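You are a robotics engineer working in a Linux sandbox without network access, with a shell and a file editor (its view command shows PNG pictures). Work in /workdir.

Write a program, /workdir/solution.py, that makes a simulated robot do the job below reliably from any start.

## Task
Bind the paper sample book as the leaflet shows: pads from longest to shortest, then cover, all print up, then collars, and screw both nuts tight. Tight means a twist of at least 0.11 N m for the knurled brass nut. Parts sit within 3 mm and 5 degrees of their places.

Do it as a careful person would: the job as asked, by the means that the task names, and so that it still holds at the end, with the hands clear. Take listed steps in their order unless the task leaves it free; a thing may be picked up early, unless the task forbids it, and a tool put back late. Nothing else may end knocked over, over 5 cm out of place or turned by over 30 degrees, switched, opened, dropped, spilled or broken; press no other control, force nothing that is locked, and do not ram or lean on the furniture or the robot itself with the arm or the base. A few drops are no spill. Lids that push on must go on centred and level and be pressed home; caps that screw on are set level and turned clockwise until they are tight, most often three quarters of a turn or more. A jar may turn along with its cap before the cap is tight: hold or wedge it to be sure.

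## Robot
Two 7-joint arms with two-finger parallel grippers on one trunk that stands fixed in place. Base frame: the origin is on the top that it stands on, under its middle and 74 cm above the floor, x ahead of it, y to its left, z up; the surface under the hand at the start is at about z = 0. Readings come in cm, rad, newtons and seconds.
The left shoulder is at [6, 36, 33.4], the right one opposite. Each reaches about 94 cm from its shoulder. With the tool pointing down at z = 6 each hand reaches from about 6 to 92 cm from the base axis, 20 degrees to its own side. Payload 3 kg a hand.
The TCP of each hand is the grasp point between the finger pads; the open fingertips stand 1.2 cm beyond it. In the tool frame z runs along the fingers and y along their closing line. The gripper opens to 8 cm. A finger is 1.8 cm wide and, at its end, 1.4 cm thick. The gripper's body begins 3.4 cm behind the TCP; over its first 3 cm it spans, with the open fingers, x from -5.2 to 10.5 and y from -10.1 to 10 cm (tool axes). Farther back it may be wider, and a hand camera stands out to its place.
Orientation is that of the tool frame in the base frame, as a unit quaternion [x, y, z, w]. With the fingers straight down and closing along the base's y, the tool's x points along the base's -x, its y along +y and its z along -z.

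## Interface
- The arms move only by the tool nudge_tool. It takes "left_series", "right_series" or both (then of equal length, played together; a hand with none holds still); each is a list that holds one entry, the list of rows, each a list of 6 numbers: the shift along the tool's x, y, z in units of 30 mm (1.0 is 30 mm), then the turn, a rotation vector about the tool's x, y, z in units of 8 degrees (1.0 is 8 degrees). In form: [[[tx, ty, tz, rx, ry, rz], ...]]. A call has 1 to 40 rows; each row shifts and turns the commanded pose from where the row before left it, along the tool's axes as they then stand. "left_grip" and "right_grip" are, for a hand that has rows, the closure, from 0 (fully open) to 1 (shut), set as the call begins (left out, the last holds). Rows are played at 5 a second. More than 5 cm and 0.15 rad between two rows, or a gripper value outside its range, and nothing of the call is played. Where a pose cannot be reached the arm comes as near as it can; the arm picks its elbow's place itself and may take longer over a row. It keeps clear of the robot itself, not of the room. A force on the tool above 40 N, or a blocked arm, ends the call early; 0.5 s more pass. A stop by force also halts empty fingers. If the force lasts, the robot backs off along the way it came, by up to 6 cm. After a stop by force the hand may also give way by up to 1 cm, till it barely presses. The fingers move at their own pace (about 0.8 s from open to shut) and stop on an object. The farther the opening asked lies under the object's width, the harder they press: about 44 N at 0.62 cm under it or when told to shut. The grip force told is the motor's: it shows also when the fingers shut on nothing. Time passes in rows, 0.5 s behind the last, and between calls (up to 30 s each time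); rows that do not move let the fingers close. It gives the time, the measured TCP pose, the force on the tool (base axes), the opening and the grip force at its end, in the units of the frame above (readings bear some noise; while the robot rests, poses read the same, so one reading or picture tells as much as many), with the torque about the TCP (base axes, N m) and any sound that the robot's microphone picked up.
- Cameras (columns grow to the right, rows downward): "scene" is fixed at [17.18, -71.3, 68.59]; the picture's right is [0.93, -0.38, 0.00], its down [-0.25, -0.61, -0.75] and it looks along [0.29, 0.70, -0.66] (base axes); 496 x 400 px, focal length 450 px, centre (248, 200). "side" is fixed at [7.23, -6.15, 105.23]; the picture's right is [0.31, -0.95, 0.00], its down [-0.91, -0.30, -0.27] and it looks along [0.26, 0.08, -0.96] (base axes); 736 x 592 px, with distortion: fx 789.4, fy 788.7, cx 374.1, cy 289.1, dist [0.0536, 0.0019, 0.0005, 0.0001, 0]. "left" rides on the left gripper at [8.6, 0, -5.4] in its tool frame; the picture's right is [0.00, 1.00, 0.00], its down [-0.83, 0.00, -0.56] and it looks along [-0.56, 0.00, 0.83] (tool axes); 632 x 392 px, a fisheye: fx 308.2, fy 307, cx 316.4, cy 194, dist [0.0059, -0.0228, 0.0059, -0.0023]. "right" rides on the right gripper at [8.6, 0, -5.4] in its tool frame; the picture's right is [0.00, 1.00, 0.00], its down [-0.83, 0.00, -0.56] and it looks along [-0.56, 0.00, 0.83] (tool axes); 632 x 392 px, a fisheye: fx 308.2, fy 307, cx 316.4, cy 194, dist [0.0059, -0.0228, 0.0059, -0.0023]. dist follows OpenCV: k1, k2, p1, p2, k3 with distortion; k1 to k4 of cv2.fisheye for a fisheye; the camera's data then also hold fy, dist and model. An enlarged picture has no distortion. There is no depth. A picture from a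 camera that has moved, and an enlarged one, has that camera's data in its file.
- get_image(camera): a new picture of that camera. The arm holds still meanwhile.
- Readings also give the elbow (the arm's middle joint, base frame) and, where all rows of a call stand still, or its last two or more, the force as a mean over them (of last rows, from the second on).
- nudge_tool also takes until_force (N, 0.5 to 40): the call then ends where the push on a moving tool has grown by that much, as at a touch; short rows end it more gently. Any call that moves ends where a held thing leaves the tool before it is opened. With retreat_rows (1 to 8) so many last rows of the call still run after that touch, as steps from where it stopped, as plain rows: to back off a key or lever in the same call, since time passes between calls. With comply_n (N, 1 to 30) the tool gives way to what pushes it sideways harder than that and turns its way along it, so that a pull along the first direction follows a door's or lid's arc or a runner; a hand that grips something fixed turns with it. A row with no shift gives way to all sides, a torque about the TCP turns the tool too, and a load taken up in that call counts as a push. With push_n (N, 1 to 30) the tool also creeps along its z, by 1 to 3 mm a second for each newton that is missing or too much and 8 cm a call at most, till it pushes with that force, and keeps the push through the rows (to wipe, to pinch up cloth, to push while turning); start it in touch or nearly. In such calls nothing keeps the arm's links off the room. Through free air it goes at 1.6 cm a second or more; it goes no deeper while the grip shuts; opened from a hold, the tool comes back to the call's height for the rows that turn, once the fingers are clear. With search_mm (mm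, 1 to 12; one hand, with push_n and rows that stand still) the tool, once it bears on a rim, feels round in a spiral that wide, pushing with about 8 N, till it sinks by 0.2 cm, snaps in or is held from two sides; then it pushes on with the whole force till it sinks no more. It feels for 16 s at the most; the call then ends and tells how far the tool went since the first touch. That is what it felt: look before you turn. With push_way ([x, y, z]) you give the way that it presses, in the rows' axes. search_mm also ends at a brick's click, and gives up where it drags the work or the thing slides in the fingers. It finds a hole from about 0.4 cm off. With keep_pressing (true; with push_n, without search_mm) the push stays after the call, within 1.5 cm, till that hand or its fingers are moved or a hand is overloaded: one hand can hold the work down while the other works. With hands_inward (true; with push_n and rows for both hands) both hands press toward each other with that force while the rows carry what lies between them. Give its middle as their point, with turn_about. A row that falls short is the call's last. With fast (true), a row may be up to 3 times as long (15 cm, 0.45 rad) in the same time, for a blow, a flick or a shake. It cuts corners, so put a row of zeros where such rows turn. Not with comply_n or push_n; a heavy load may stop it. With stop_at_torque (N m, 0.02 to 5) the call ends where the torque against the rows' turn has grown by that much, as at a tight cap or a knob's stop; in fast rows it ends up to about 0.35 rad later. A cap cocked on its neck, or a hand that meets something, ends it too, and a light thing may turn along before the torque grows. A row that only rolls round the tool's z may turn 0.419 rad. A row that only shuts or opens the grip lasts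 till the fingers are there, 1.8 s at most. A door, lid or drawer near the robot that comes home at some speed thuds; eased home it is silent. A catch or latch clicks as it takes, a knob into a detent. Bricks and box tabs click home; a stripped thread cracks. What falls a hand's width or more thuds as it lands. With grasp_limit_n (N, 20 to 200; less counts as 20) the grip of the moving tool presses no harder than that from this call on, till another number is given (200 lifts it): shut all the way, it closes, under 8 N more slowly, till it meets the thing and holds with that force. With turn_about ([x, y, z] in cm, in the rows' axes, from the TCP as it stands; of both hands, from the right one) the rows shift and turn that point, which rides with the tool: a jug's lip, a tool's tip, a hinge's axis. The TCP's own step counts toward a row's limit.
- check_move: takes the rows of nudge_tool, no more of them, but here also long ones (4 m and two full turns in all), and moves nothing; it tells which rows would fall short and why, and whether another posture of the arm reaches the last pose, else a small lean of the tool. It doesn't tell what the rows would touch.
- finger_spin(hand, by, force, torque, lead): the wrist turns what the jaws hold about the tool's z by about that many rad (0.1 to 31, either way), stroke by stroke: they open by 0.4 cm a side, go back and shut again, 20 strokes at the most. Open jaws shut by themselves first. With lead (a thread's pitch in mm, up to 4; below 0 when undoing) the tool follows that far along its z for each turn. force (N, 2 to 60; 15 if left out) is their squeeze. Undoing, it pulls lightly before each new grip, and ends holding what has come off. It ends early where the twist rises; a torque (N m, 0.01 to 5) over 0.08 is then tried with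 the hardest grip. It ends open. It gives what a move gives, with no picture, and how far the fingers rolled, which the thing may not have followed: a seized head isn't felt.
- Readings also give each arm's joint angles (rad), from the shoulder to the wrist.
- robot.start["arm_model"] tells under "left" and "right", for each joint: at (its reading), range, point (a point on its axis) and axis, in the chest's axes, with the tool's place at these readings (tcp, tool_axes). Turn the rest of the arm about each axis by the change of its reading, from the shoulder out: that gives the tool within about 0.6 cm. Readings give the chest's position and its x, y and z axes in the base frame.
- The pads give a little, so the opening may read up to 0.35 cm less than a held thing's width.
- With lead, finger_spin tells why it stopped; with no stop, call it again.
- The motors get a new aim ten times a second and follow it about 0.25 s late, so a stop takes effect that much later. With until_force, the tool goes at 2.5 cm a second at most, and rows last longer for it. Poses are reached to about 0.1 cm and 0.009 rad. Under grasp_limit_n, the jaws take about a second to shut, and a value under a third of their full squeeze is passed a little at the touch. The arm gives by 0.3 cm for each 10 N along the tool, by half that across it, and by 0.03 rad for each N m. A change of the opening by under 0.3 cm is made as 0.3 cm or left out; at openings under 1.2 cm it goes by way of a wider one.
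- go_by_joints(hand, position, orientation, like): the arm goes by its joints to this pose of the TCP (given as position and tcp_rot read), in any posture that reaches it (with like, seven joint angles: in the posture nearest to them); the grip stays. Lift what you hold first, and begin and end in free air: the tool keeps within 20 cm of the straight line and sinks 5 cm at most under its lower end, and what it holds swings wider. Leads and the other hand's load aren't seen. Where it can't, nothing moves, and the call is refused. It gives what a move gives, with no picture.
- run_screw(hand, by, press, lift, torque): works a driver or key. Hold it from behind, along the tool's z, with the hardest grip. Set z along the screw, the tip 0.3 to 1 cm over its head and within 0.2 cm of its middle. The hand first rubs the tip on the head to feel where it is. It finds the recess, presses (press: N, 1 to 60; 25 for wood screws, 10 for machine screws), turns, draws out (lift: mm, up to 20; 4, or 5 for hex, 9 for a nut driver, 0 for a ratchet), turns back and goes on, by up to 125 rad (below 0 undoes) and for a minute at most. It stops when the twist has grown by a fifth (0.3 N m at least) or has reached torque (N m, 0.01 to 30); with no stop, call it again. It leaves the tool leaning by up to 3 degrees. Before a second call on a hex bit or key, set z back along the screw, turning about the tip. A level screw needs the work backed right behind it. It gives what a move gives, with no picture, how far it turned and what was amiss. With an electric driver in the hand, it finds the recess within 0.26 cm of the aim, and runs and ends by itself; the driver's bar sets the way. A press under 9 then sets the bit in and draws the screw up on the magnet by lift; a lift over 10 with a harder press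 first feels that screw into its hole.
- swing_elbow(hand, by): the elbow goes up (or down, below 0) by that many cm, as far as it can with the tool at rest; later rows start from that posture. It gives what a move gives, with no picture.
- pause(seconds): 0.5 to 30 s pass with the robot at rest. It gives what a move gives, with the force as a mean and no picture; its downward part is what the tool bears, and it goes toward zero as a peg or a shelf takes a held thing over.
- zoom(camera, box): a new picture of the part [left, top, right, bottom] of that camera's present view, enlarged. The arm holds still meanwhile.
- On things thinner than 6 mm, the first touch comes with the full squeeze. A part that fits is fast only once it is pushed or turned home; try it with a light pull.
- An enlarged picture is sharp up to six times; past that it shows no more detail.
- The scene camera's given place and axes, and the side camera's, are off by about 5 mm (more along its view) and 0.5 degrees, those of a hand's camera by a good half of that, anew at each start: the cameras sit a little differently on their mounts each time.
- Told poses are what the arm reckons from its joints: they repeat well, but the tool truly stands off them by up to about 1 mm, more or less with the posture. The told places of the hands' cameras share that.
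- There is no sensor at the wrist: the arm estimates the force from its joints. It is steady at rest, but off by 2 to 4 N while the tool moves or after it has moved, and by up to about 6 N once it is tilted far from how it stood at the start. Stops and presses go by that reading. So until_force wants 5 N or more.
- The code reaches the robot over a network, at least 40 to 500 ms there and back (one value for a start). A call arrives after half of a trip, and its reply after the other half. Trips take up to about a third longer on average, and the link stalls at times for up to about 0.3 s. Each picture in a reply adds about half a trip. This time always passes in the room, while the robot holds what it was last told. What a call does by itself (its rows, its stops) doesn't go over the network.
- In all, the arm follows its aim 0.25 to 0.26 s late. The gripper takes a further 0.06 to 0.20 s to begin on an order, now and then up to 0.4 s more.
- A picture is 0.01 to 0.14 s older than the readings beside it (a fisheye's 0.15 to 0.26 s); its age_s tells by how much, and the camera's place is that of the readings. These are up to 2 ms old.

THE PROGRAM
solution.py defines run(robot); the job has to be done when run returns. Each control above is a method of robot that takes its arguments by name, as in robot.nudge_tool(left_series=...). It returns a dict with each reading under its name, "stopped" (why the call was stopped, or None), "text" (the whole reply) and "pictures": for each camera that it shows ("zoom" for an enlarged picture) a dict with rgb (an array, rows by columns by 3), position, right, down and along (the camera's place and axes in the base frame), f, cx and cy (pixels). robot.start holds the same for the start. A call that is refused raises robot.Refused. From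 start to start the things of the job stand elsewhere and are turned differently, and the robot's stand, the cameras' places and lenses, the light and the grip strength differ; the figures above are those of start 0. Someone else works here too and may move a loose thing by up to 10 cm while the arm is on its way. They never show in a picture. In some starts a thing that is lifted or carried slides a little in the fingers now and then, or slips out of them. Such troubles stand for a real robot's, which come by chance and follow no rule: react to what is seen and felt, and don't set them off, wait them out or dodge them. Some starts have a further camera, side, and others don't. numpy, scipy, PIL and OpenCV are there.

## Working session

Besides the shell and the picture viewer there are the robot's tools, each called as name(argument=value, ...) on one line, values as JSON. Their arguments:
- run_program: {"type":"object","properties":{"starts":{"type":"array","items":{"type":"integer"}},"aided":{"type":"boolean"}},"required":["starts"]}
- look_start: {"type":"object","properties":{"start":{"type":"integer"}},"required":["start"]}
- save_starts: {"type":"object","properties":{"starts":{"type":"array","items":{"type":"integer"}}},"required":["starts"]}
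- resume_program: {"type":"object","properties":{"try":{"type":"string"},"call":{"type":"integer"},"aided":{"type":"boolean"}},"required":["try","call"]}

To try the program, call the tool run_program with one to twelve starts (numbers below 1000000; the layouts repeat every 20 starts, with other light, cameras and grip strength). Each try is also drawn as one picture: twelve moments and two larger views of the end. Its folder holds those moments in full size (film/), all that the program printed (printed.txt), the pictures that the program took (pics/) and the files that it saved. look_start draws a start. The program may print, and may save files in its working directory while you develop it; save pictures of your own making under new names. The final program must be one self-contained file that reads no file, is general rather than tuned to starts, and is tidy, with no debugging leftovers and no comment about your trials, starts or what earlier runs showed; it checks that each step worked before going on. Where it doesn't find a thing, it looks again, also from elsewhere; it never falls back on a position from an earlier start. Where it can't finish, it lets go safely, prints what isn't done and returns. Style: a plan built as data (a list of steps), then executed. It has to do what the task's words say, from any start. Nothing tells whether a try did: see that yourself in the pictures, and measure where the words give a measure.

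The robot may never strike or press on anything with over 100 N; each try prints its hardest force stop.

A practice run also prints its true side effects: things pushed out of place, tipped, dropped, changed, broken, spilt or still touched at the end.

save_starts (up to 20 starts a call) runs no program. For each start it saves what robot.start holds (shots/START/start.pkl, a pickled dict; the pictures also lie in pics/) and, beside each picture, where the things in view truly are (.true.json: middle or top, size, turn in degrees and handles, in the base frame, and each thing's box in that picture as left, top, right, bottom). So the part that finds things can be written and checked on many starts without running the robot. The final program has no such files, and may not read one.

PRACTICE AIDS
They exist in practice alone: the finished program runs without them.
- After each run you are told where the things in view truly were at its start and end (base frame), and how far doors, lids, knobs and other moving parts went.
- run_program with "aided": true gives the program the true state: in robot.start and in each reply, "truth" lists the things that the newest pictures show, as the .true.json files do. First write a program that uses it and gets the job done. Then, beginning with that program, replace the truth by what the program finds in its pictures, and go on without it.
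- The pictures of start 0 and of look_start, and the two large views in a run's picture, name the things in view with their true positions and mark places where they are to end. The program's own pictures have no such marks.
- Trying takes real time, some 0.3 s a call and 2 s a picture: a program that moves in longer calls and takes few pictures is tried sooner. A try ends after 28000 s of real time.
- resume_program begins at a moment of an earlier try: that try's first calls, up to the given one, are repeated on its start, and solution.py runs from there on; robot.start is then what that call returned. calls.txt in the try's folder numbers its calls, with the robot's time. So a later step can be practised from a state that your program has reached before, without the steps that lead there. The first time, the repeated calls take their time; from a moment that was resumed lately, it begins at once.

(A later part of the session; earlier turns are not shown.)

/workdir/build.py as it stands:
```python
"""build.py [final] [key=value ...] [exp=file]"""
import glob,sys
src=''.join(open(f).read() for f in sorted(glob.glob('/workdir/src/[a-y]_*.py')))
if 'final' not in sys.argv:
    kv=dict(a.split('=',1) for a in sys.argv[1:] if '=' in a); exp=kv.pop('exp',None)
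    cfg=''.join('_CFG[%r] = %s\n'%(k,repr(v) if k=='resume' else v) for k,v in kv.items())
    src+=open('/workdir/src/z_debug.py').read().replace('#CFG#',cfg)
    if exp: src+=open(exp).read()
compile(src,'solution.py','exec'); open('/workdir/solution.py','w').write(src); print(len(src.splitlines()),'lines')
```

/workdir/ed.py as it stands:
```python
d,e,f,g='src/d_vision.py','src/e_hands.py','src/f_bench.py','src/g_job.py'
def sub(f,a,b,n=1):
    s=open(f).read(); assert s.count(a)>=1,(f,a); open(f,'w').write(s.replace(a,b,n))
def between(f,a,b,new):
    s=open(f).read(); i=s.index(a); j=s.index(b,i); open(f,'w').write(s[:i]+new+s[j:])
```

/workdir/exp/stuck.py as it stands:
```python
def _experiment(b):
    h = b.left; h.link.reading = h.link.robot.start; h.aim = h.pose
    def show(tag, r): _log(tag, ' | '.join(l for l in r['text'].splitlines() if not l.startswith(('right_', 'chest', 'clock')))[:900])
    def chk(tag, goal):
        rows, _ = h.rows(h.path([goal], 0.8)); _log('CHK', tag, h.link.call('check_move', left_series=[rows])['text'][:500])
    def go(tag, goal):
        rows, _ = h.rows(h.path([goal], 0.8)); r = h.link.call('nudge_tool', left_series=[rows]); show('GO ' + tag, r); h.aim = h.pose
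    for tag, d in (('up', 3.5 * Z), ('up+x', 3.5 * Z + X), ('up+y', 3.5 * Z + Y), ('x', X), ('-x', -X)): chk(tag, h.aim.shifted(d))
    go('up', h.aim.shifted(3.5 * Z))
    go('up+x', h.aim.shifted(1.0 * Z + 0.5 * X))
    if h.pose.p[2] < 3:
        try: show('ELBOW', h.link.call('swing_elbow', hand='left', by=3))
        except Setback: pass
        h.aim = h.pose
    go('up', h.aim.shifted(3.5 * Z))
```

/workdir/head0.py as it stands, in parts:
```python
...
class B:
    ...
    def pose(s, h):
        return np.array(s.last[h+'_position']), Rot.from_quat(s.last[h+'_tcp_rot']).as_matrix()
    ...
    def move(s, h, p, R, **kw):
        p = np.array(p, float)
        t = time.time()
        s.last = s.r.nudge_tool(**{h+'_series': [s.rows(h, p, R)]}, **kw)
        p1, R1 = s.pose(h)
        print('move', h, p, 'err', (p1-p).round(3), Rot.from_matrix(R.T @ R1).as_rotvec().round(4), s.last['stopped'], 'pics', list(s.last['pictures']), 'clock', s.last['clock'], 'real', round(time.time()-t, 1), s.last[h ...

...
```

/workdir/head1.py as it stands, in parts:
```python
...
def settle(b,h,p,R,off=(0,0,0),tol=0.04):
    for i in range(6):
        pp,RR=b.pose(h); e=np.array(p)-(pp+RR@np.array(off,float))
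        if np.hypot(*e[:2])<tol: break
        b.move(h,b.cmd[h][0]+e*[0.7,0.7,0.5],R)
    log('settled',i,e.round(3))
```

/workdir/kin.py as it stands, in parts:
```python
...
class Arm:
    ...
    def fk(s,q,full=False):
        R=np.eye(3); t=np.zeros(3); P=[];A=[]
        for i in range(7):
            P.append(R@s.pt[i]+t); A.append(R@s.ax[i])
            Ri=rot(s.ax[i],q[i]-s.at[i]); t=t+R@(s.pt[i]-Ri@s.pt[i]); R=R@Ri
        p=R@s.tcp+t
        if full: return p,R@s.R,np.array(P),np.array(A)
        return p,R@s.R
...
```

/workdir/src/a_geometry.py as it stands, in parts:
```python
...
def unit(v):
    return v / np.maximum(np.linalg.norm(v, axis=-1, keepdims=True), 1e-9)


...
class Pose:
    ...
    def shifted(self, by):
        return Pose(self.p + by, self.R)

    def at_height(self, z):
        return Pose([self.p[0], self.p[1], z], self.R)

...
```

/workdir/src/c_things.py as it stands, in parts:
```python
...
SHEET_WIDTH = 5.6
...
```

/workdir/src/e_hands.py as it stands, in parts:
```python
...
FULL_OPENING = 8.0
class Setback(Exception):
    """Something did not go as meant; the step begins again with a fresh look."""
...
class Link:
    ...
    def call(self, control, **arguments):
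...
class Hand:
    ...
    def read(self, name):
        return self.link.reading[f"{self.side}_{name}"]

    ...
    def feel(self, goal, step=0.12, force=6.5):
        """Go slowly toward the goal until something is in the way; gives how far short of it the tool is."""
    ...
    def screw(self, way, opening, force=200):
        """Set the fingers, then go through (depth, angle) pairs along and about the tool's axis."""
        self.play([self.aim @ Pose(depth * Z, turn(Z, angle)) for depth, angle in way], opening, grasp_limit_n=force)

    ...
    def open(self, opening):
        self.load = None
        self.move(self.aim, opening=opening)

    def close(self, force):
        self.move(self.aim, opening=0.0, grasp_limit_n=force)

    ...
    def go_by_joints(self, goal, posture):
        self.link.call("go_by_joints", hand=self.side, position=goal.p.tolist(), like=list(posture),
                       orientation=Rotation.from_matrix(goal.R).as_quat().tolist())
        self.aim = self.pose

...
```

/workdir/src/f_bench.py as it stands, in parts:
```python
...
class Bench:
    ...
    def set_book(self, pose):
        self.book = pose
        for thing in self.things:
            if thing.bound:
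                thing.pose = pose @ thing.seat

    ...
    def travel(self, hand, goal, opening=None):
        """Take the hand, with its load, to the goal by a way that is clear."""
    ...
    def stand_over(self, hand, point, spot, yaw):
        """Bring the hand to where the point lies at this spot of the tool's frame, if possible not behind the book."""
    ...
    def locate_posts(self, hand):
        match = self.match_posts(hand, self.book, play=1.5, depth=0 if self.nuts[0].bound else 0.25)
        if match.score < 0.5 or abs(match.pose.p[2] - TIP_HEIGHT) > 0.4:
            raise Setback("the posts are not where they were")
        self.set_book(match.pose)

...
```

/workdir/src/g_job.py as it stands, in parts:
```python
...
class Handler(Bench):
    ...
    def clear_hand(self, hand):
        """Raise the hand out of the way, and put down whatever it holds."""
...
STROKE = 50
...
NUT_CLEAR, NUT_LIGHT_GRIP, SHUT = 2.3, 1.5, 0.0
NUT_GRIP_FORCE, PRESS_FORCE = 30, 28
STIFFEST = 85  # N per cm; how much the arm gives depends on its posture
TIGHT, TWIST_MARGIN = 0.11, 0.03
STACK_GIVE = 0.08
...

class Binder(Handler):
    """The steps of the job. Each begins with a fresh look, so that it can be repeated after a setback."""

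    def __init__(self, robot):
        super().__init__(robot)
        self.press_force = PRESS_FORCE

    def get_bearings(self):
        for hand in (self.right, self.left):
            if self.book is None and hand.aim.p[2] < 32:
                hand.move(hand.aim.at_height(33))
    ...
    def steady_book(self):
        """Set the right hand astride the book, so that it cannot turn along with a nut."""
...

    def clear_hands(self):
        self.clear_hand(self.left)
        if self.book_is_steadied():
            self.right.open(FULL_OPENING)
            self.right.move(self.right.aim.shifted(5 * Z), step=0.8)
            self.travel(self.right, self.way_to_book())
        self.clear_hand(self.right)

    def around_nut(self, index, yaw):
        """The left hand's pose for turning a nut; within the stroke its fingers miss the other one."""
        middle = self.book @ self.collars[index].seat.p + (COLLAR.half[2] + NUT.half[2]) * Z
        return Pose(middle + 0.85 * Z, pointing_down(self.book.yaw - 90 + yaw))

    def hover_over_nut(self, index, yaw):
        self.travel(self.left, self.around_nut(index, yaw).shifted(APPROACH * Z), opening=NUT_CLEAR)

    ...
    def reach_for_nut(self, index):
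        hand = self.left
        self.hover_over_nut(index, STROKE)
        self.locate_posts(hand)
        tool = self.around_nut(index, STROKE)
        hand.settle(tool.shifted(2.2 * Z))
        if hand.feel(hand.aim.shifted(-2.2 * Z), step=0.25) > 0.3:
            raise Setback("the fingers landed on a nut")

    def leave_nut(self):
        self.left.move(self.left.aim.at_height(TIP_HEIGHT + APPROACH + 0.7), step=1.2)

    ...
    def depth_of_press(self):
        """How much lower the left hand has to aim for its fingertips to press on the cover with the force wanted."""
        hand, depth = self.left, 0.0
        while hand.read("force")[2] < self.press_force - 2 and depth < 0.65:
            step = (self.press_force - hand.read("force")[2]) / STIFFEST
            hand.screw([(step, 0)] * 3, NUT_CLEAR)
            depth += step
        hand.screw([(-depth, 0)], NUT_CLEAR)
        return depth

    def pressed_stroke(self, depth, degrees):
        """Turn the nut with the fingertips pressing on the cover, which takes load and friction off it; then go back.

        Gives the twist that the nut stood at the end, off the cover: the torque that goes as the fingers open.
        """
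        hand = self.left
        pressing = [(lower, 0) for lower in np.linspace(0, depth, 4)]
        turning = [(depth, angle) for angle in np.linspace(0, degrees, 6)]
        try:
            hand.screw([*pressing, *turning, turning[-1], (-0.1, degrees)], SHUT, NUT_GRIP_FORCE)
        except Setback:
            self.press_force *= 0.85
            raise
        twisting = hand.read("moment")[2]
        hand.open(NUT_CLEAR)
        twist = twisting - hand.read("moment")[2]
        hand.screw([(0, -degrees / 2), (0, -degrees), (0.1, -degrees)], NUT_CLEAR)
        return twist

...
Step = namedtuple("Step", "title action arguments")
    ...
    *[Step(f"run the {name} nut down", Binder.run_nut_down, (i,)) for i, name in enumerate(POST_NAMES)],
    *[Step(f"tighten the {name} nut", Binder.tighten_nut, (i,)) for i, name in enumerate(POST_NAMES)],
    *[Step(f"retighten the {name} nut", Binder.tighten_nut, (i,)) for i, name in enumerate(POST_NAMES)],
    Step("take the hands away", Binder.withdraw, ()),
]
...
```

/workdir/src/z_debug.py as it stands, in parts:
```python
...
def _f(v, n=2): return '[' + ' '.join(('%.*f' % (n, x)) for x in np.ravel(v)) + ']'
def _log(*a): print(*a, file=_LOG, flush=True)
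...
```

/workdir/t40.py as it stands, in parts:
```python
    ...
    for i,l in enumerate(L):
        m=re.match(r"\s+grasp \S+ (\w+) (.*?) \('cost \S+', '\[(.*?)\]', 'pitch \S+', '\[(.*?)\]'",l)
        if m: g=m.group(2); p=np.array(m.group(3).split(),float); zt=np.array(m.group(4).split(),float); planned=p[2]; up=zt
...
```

```bash
cd /workdir; cp -r src src_bak058; cat > p59.py <<'EOF'
from ed import *
sub(g,'NUT_GRIP_FORCE, PRESS_FORCE = 30, 28','NUT_GRIP_FORCE, PRESS_FORCE = 30, 24')
sub(g,'self.press_force *= 0.85','self.press_force *= 0.8')
sub(g,'''TIGHT, TWIST_MARGIN =''','''CRAMPED = 33  # nearer to its shoulder than this, the left arm is folded too tightly to press gently
TIGHT, TWIST_MARGIN =''')
sub(g,'''        self.press_force = PRESS_FORCE
''','''        self.press_force, self.book_place = PRESS_FORCE, None
''')
sub(g,'''    def clear_hands(self):
        self.clear_hand(self.left)''','''    def clamp_book(self):
        self.right.close(20)
        if abs(self.right.opening - SHEET_WIDTH) > 0.4:
            raise Setback("the right hand has no hold of the book")

    def slide_book(self, offset):
        """Slide the book lengthwise to this offset from its place, if that place is cramped for the left arm."""
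        self.book_place = self.book_place or self.book
        if np.linalg.norm(self.book_place.p[:2] - self.left.shoulder) > CRAMPED:
            return
        self.steady_book()
        self.stand_over(self.left, self.book_place.p, (2, 0, 4), self.book.yaw - 90)
        self.clamp_book()
        shift = (offset + (self.book.inverse @ self.book_place.p)[0]) * self.book.R[:, 0]
        short = self.right.feel(self.right.aim.shifted(shift), step=0.3, force=15)
        self.set_book(self.book.shifted(shift - short * unit(shift)))
        self.right.open(FULL_OPENING)
        self.hover_over_nut(0, STROKE)
        self.locate_posts(self.left)
        if short > 3:
            raise Setback("the book does not slide")

    def clear_hands(self):
        self.clear_hand(self.left)''')
sub(g,'''        self.hover_over_nut(index, STROKE)
        self.right.close(20)
        if abs(self.right.opening - SHEET_WIDTH) > 0.4:
            raise Setback("the right hand has no hold of the book")
''','''        self.hover_over_nut(index, STROKE)
        self.clamp_book()
''')
sub(g,'''    *[Step(f"tighten the {name} nut"''','''    Step("make room for the left arm", Binder.slide_book, (-6,)),
    *[Step(f"tighten the {name} nut"''')
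sub(g,'''    Step("take the hands away"''','''    Step("leave the book at its place", Binder.slide_book, (0,)),
    Step("take the hands away"''')
EOF
python3 p59.py; awk 'length>120{print FILENAME": "FNR}' src/[a-y]_*.py; sed -n 58,101p src/a_geometry.py; python3 build.py pics=False
```

```text
class Pose:
    def __init__(self, p=(0, 0, 0), R=np.eye(3)):
        self.p, self.R = np.array(p, float), np.array(R, float)

    def __matmul__(self, other):
        if isinstance(other, Pose):
            return Pose(self @ other.p, self.R @ other.R)
        return np.asarray(other, float) @ self.R.T + self.p

    @property
    def inverse(self):
        return Pose(-self.R.T @ self.p, self.R.T)

    @property
    def yaw(self):
        return heading(self.R[:, 0])

    @property
    def tilt(self):
        return angle_between(self.R[:, 2], Z)

    def shifted(self, by):
        return Pose(self.p + by, self.R)

    def at_height(self, z):
        return Pose([self.p[0], self.p[1], z], self.R)

    def turned(self, R, about):
        return Pose(about + R @ (self.p - about), R @ self.R)


def level(p, yaw):
    return Pose(p, turn(Z, yaw))


def end_for_end(pose):
    return pose @ Pose(R=turn(Z, 180))


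def overturned(pose):
    return pose @ Pose(R=turn(X, 180))


2181 lines
```

```bash
cd /workdir; python3 build.py pics=False "skip=(1,2,3,4,5,6,7,8,9,10,11,12,13,14,15,17,18,19,20)"
```

```text
2182 lines
```

run_program(starts=[246], aided=true)

```text
start 246: the program ran to its end; ended at 178 s after 95 calls; force stops 0; side effects: none; picture: runs/059_start246/film.png
truly, at the start (base frame, cm): back board with posts middle [29.5, 7.0, 3.9], turned -90.0 degrees; purple paper pad middle [31.4, 34.1, 1.9], turned -89.0 degrees; blue paper pad middle [41.1, -22.7, 1.9], turned -89.0 degrees; green paper pad middle [23.9, -23.0, 1.9], turned -89.0 degrees; yellow paper pad middle [48.6, 34.5, 1.9], turned -89.0 degrees; orange paper pad middle [49.7, -22.5, 1.9], turned -89.0 degrees; red paper pad middle [22.8, 34.0, 1.9], turned -89.0 degrees; pink paper pad middle [40.0, 34.3, 1.9], turned -89.0 degrees; white paper pad middle [32.5, -22.8, 1.9], turned -89.0 degrees; front cover middle [44.0, 15.5, 1.8], turned -90.0 degrees; steel collar middle [39.2, -7.9, 0.4], turned 150.0 degrees; steel collar middle [49.5, 13.6, 0.4], turned -99.0 degrees; knurled brass nut middle [49.5, 19.5, 0.7], turned 167.0 degrees; knurled brass nut middle [38.9, 2.9, 0.7], turned 19.0 degrees; sample book leaflet middle [62.4, 6.2, 13.3], turned -89.0 degrees; left pad board middle [35.7, 34.2, 0.8], turned -89.0 degrees
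truly, at the end (base frame, cm): back board with posts middle [29.6, 6.9, 3.9], turned -90.0 degrees; purple paper pad middle [31.4, 34.1, 1.9], turned -89.0 degrees; blue paper pad middle [41.1, -22.7, 1.9], turned -89.0 degrees; green paper pad middle [23.9, -23.0, 1.9], turned -89.0 degrees; yellow paper pad middle [48.6, 34.5, 1.9], turned -89.0 degrees; orange paper pad middle [49.7, -22.5, 1.9], turned -89.0 degrees; red paper pad middle [22.8, 34.0, 1.9], turned -89.0 degrees; pink paper pad middle [40.0, 34.3, 1.9], turned -89.0 degrees; white paper pad middle [32.5, -22.8, 1.9], turned -89.0 degrees; front cover middle [44.0, 15.5, 1.8], turned -90.0 degrees; steel collar middle [39.2, -7.9, 0.4], turned 150.0 degrees; steel collar middle [49.5, 13.6, 0.4], turned -99.0 degrees; knurled brass nut middle [49.5, 19.5, 0.7], turned 167.0 degrees; knurled brass nut middle [38.9, 2.9, 0.7], turned 19.0 degrees; teal t-shirt middle [43.4, -53.0, 3.0], its own corners (two of the hem, then the upper outer ends) [[35.6, -50.9, 0.2], [42.2, -55.9, 0.5], [42.1, -61.6, 0.1], [37.8, -44.1, 0.1]], the middle of its top edge [53.2, -55.5, 0.9], 18% lying open
The book is bound and both nuts are tight.
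```

```bash
cd /workdir; grep -A60 "STEP 16" runs/059_start246/log.txt | cut -c1-190
```

```text
== STEP 16 make room for the left arm calls 51 clock 95 real 120
  #53 l travel<return_to<survey t109.2 r126 [23.96 0.01 30.04] y0 p0 o1.50/0 F[-0 0 0] M[-0.07 0.06 -0.17]    [0.14 -0.65 0.90 2.54 0.56 1.11 0.67]
  #54 l open<survey<steady_book t110.2 r127 [23.97 0.01 30.03] y0 p0 o1.50/0 F[-0 0 0] M[-0.05 0.06 -0.19]    
  fit010 match_posts<find_book<survey s0.77 [29.54 16.00 7.50] y89.9 T0.0 0.2s 
  survey011 11.7s m[29.5 7.2]90 p[36.9 -22.5]1 p[35.7 34.5]1 c[43.9 7.2]90 l[59.8 6.3]-89 book [29.52 15.77 7.50] 90.0
  #59 l travel<stand_over<steady_book t115.8 r133 [31.42 15.89 11.51] y0 p0 o1.50/0 F[-1 -1 1] M[-0.05 -0.08 -0.04]    [-0.12 -0.22 0.93 2.94 0.49 0.38 0.34]
  #60 r go_by_joints<steady_book<slide_book t119.3 r135 [36.05 -5.84 22.03] y90 p-25 o7.99/0 F[0 0 1] M[-0.05 -0.04 0.09]    [-0.44 -0.64 1.17 2.68 1.32 0.93 -1.80]
  #62 r travel<steady_book<slide_book t121.6 r137 [29.46 -1.76 7.05] y90 p-25 o7.99/0 F[-1 -0 -0] M[0.08 -0.22 -0.04]    [-0.84 -0.62 1.95 2.64 1.91 0.72 -2.08]
  fit012 match_posts<locate_posts<steady_book s0.80 [29.56 15.77 7.48] y90.1 T0.0 0.1s 
  #64 r settle<steady_book<slide_book t123.6 r139 [29.56 -1.79 4.55] y90 p-25 o7.99/0 F[0 -0 2] M[-0.03 -0.16 0.12]    
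  #65 r feel<steady_book<slide_book t128.7 r142 [29.58 -1.76 2.01] y90 p-25 o7.99/0 F[0 -1 2] M[-0.03 -0.05 0.10]    
  #68 l travel<stand_over<slide_book t130.6 r144 [31.41 15.87 11.53] y0 p0 o1.50/0 F[-0 -0 1] M[-0.07 -0.04 -0.05]    [-0.12 -0.22 0.93 2.94 0.49 0.38 0.34]
  #69 r close<clamp_book<slide_book t132.6 r145 [29.57 -1.78 2.02] y90 p-25 o5.52/19 F[0 -1 2] M[-0.03 -0.05 0.09]    
  #70 r feel<slide_book<action t137.4 r153 [29.53 -7.76 1.99] y90 p-25 o5.52/20 F[-0 -0 2] M[0.04 -0.22 -0.04]    
  #71 r open<slide_book<action t138.8 r155 [29.53 -7.76 1.99] y90 p-25 o7.99/0 F[0 -1 1] M[0.04 -0.19 -0.05]    
  #73 l travel<hover_over_nut<slide_book t141.7 r157 [27.69 9.87 11.66] y51 p-0 o2.30/0 F[0 0 1] M[-0.22 0.06 -0.04]    [-0.22 -0.28 1.27 2.88 0.67 0.44 1.29]
  fit013 match_posts<locate_posts<slide_book s0.85 [29.53 9.85 7.43] y90.1 T0.0 0.1s 
== STEP 21 leave the book at its place calls 74 clock 142 real 158
  #77 l travel<stand_over<slide_book t145.6 r160 [31.35 15.85 11.52] y0 p0 o2.30/0 F[0 -0 0] M[-0.05 0.07 -0.08]    [-0.12 -0.22 0.93 2.94 0.49 0.38 0.34]
  #78 r close<clamp_book<slide_book t147.7 r162 [29.53 -7.76 1.98] y90 p-25 o5.52/17 F[0 -1 1] M[0.03 -0.17 -0.05]    
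  #79 r feel<slide_book<action t152.5 r169 [29.61 -1.86 2.04] y90 p-25 o5.52/17 F[-1 -0 1] M[0.04 -0.31 -0.05]    
  #80 r open<slide_book<action t153.9 r170 [29.61 -1.88 2.04] y90 p-25 o7.99/0 F[-1 -1 1] M[0.05 -0.29 -0.05]    
  #82 l travel<hover_over_nut<slide_book t156.8 r172 [27.63 15.84 11.66] y51 p0 o2.30/0 F[1 0 1] M[-0.09 0.16 -0.02]    [-0.08 -0.38 1.08 3.00 0.82 0.47 1.09]
  fit014 match_posts<locate_posts<slide_book s0.84 [29.62 15.71 7.41] y90.1 T0.0 0.1s 
== STEP 22 take the hands away calls 83 clock 157 real 174
  #85 l rise<clear_hand<clear_hands t159.4 r175 [27.59 15.86 14.04] y51 p0 o2.30/0 F[1 -0 0] M[-0.16 0.29 -0.11]    
  #86 r open<clear_hands<withdraw t160.4 r176 [29.60 -1.88 2.04] y90 p-25 o7.99/0 F[-1 -1 1] M[0.06 -0.30 -0.05]    
  #87 r clear_hands<withdraw<action t162.6 r177 [29.57 -1.86 7.00] y90 p-25 o7.99/0 F[-0 -1 0] M[0.06 -0.20 -0.01]    
  #89 r travel<clear_hands<withdraw t165.1 r179 [35.89 -5.91 21.96] y90 p-25 o7.99/0 F[-1 -0 1] M[0.09 -0.17 0.01]    [-0.40 -0.60 1.15 2.69 1.30 0.90 -1.79]
  #91 r travel<return_to<park t169.2 r181 [44.79 -48.12 44.93] y0 p-0 o7.99/0 F[0 0 0] M[0.05 -0.05 0.00]    [-1.24 -0.69 0.70 2.24 0.43 1.48 -0.70]
  #92 r go_by_joints<keep_posture<return_to t172.4 r183 [45.00 -48.00 44.97] y-0 p-0 o7.99/0 F[-0 0 0] M[-0.02 -0.13 -0.06]    [0.12 -0.52 -0.34 2.25 -0.17 1.38 -0.14]
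  #94 l travel<return_to<park t176.2 r186 [44.76 48.12 45.07] y0 p0 o2.30/0 F[-0 -2 0] M[0.01 0.00 -0.17]    [-0.35 -0.48 0.04 2.25 0.02 1.38 -0.32]
  #95 l go_by_joints<keep_posture<return_to t177.6 r186 [45.04 47.97 44.95] y0 p0 o2.30/0 F[-1 1 1] M[-0.32 0.00 -0.10]    [-0.21 -0.48 -0.07 2.25 -0.04 1.37 -0.26]
== END real 186 rss 198 MB
```

```bash
cd /workdir; cat > exp/e8.py <<'EOF'

def _experiment(b):
    h = b.left
    def J(tag): _log('JOINTS', tag, _f(h.read('joint angles'), 3), _f(h.pose.p), _f(h.read('elbow')))
    def visit(i, tag):
        J(tag + ' hover')
        tool = b.around_nut(i, STROKE)
        h.settle(tool.shifted(2.2 * Z)); J(tag + ' settle')
        h.feel(tool, step=0.25); h.feel(tool.at_height(7.0), step=0.25); J(tag + ' down')
        for k in range(6):
            h.screw([(d, 0) for d in np.linspace(0, .4, 4)] + [(.4, a) for a in np.linspace(0, 40, 6)] + [(.4, 40), (-.1, 40)], NUT_CLEAR)
            if k in (0, 5): J(tag + ' turned%d' % k)
            h.screw([(0, -20), (0, -40), (0.1, -40)], NUT_CLEAR)
            if k in (0, 5): J(tag + ' back%d' % k)
        b.leave_nut()
    visit(0, 'plain')
    for i in (0, 1):
        b.hover_over_nut(i, STROKE)
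        try:
            r = h.link.call('swing_elbow', hand='left', by=10); _log(r['text'][:300].replace('\n', ' | '))
        except Setback: pass
        visit(i, 'swung%d' % i)
    b.hover_over_nut(0, STROKE); h.move(h.aim.shifted(5 * Z))
    h.go_by_joints(h.aim, (0.9, -0.3, 0, 2.9, 0, 0.5, 1.7)); J('joints high')
    b.hover_over_nut(0, STROKE); visit(0, 'joints')
    return False
EOF
python3 build.py pics=False resume=059_start246/state21.pkl exp=exp/e8.py
```

```text
2208 lines
```

resume_program(try="059_start246", call=74, aided=true)

```text
start 246: the program ran to its end; ended at 308 s after 84 calls; force stops 0; side effects: none; picture: runs/060_start246/film.png
truly, at the start (base frame, cm): back board with posts middle [29.5, 7.0, 3.9], turned -90.0 degrees; purple paper pad middle [31.4, 34.1, 1.9], turned -89.0 degrees; blue paper pad middle [41.1, -22.7, 1.9], turned -89.0 degrees; green paper pad middle [23.9, -23.0, 1.9], turned -89.0 degrees; yellow paper pad middle [48.6, 34.5, 1.9], turned -89.0 degrees; orange paper pad middle [49.7, -22.5, 1.9], turned -89.0 degrees; red paper pad middle [22.8, 34.0, 1.9], turned -89.0 degrees; pink paper pad middle [40.0, 34.3, 1.9], turned -89.0 degrees; white paper pad middle [32.5, -22.8, 1.9], turned -89.0 degrees; front cover middle [44.0, 15.5, 1.8], turned -90.0 degrees; steel collar middle [39.2, -7.9, 0.4], turned 150.0 degrees; steel collar middle [49.5, 13.6, 0.4], turned -99.0 degrees; knurled brass nut middle [49.5, 19.5, 0.7], turned 167.0 degrees; knurled brass nut middle [38.9, 2.9, 0.7], turned 19.0 degrees; sample book leaflet middle [62.4, 6.2, 13.3], turned -89.0 degrees; left pad board middle [35.7, 34.2, 0.8], turned -89.0 degrees
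truly, at the end (base frame, cm): back board with posts middle [29.5, 1.1, 3.9], turned -90.0 degrees; purple paper pad middle [31.4, 34.1, 1.9], turned -89.0 degrees; blue paper pad middle [41.1, -22.7, 1.9], turned -89.0 degrees; green paper pad middle [23.9, -23.0, 1.9], turned -89.0 degrees; yellow paper pad middle [48.6, 34.5, 1.9], turned -89.0 degrees; orange paper pad middle [49.7, -22.5, 1.9], turned -89.0 degrees; red paper pad middle [22.8, 34.0, 1.9], turned -89.0 degrees; pink paper pad middle [40.0, 34.3, 1.9], turned -89.0 degrees; white paper pad middle [32.5, -22.8, 1.9], turned -89.0 degrees; front cover middle [44.0, 15.5, 1.8], turned -90.0 degrees; steel collar middle [39.2, -7.9, 0.4], turned 150.0 degrees; steel collar middle [49.5, 13.6, 0.4], turned -99.0 degrees; knurled brass nut middle [49.5, 19.5, 0.7], turned 167.0 degrees; knurled brass nut middle [38.9, 2.9, 0.7], turned 19.0 degrees; green work mat middle [29.5, 6.9, 0.2], turned -90.0 degrees; right pad board middle [36.8, -22.8, 0.8], turned -89.0 degrees
```

```bash
cd /workdir; grep "REFUSED\|swing\|elbow" runs/060_start246/log.txt | cut -c1-330; cat > t98.py <<'EOF'
from kin import *
import re,sys
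np.set_printoptions(precision=2,suppress=True,linewidth=200)
L=Arm('left')
for l in open(sys.argv[1]):
    if l.startswith('JOINTS'):
        v=[np.array(x.split(),float) for x in re.findall(r'\[(.*?)\]',l)]; q=v[0]
        p,R,P,A=L.fk(q,True); J=np.vstack([np.cross(A,p-P).T/100,A.T]); C=J@J.T/1000
        print(l[7:l.index('[')].ljust(18),q,v[1],'K %.0f Klat %.0f'%(1/C[2,2]/100,np.linalg.inv(C[:3,:3])[2,2]/100))
EOF
python3 t98.py runs/060_start246/log.txt
```

```text
clock: 183.2 | left_position: [27.65, 9.9, 11.66] | left_tcp_rot: [-0.426, 0.904, 0.0, -0.001] | left_force: [0.8, -0.2, 0.3] | left_moment: [-0.02, 0.15, -0.04] | left_opening: 2.3 | left_gripper_force: 0.1 | left_joint angles: [0.096, -0.169, 0.881, 2.906, 0.374, 0.37, 1.501] | left_elbow: [5.21, 29.68, 65.41] | le
clock: 222.9 | left_position: [31.27, 10.01, 11.64] | left_tcp_rot: [-0.428, 0.904, 0.002, -0.001] | left_force: [0.3, 0.8, 0.4] | left_moment: [-0.22, 0.09, -0.01] | left_opening: 2.3 | left_gripper_force: 0.1 | left_joint angles: [0.079, -0.08, 0.759, 2.841, 0.157, 0.367, 1.573] | left_elbow: [9.0, 30.09, 65.42] | 
plain hover        [-0.22 -0.28  1.27  2.88  0.67  0.44  1.29] [27.69  9.87 11.69] K 90 Klat 1187
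plain settle       [-0.35 -0.2   1.38  2.88  0.59  0.35  1.35] [27.73  9.89 10.3 ] K 108 Klat 2297
plain down         [-1.12 -0.18  2.18  2.86  0.68  0.23  1.28] [27.69  9.91  7.05] K 130 Klat 932
plain turned0      [-1.23 -0.14  2.25  2.88  0.54  0.21  0.68] [27.58  9.93  7.12] K 112 Klat 724
plain back0        [-1.11 -0.18  2.17  2.86  0.7   0.23  1.27] [27.6   9.92  7.  ] K 131 Klat 940
plain turned5      [-1.26 -0.13  2.28  2.88  0.51  0.21  0.7 ] [27.61  9.9   7.14] K 107 Klat 664
plain back5        [-1.15 -0.17  2.21  2.86  0.66  0.23  1.29] [27.64  9.91  7.02] K 125 Klat 847
swung0 hover       [ 0.1  -0.17  0.88  2.91  0.37  0.37  1.5 ] [27.65  9.9  11.66] K 67 Klat 485
swung0 settle      [ 0.02 -0.09  0.92  2.91  0.26  0.3   1.58] [27.74  9.88 10.32] K 75 Klat 563
swung0 down        [ 0.08  0.11  0.69  2.89 -0.38  0.18  2.02] [27.64  9.95  7.05] K 86 Klat 428
swung0 turned0     [ 0.02  0.11  0.75  2.88 -0.41  0.19  1.35] [27.65  9.9   7.15] K 91 Klat 491
swung0 back0       [ 0.18  0.1   0.61  2.89 -0.32  0.18  1.99] [27.65  9.93  7.04] K 78 Klat 368
swung0 turned5     [ 0.08  0.1   0.7   2.89 -0.38  0.19  1.33] [27.64  9.93  7.12] K 86 Klat 435
swung0 back5       [ 0.23  0.1   0.57  2.89 -0.29  0.18  1.97] [27.63  9.91  7.03] K 75 Klat 341
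swung1 hover       [ 0.08 -0.08  0.76  2.84  0.16  0.37  1.57] [31.27 10.01 11.64] K 59 Klat 342
swung1 settle      [ 0.04 -0.01  0.76  2.83  0.02  0.32  1.67] [31.37  9.8  10.29] K 63 Klat 361
swung1 down        [ 0.12  0.15  0.59  2.81 -0.39  0.22  1.97] [31.25  9.98  6.99] K 70 Klat 300
swung1 turned0     [-0.02  0.16  0.7   2.81 -0.49  0.23  1.33] [31.19 10.03  7.13] K 80 Klat 374
swung1 back0       [ 0.14  0.15  0.56  2.81 -0.38  0.22  1.95] [31.2   9.98  7.01] K 67 Klat 288
swung1 turned5     [ 0.04  0.16  0.65  2.81 -0.44  0.23  1.3 ] [31.16  9.97  7.07] K 75 Klat 338
swung1 back5       [ 0.2   0.14  0.52  2.82 -0.33  0.21  1.93] [31.19  9.98  7.06] K 65 Klat 271
joints high        [ 0.85 -0.3   0.03  2.91  0.02  0.53  1.74] [27.75  9.82 16.56] K 40 Klat 201
joints hover       [ 0.83 -0.12  0.05  2.92  0.01  0.34  1.75] [27.69  9.88 11.64] K 48 Klat 224
joints settle      [ 0.83 -0.06  0.06  2.91  0.    0.29  1.75] [27.69  9.86 10.31] K 50 Klat 226
joints down        [ 0.82  0.08  0.05  2.9  -0.04  0.17  1.78] [27.68  9.94  7.06] K 57 Klat 223
joints turned0     [ 0.69  0.07  0.16  2.9  -0.1   0.17  1.13] [27.68  9.92  7.16] K 57 Klat 229
joints back0       [ 0.79  0.08  0.08  2.9  -0.07  0.17  1.8 ] [27.69  9.92  7.01] K 57 Klat 223
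joints turned5     [ 0.54  0.08  0.29  2.9  -0.17  0.17  1.18] [27.7   9.9   7.12] K 61 Klat 247
joints back5       [ 0.65  0.08  0.2   2.89 -0.13  0.17  1.84] [27.68  9.91  7.  ] K 59 Klat 233
```

```bash
cd /workdir; cat > p60.py <<'EOF'
from ed import *
sub(g,'''        self.steady_book()
        self.hover_over_nut(index, STROKE)
        self.clamp_book()
''','''        self.steady_book()
        self.travel(hand, self.around_nut(index, STROKE).shifted(8.5 * Z), opening=NUT_CLEAR)
        hand.go_by_joints(hand.aim, ELBOW_UP)
        self.clamp_book()
''')
sub(g,'''

class Binder(Handler):''','''ELBOW_UP = (0.9, -0.3, 0, 2.9, 0, 0.5, 1.7)  # the posture in which the left arm gives most when it presses on the book


class Binder(Handler):''')
sub(g,'book\nELBOW_UP','book\nELBOW_UP')
sub(g,'and depth < 0.65:','and depth < 0.7:')
EOF
python3 p60.py; grep -n "ELBOW_IN =" -B10 -A6 src/g_job.py; awk 'length>120{print FILENAME": "FNR}' src/[a-y]_*.py; python3 build.py pics=False limit=9000
```

```text
315-SIGHTING_OFFSETS = ((2.4, 0), (3.4, 0), (4.5, 0), (5.5, 0), (0, 6.8), (0, -6.8), (-2.5, 6.8), (-2.5, -6.8))
316-ENTRY_DEPTH = 0.9
317-STROKE = 50
318-SHORT_STROKES = (35, 40)  # by turns, so that an advance by whole ridges cannot pass for none twice running
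319-NUT_CLEAR, NUT_LIGHT_GRIP, SHUT = 2.3, 1.5, 0.0
320-NUT_GRIP_FORCE, PRESS_FORCE = 30, 24
321-STIFFEST = 85  # N per cm; how much the arm gives depends on its posture
322-CRAMPED = 33  # nearer to its shoulder than this, the left arm is folded too tightly to press gently
323-TIGHT, TWIST_MARGIN = 0.11, 0.03
324-STACK_GIVE = 0.08
325:ELBOW_IN = (-0.5, -0.7, 1.15, 2.75, 1.35, 1.0, -1.85)  # keeps the right wrist bent on its way down to the book
326-ELBOW_UP = (0.9, -0.3, 0, 2.9, 0, 0.5, 1.7)  # the posture in which the left arm gives most when it presses on the book
327-
328-
329-class Binder(Handler):
330-    """The steps of the job. Each begins with a fresh look, so that it can be repeated after a setback."""
331-
2184 lines
```

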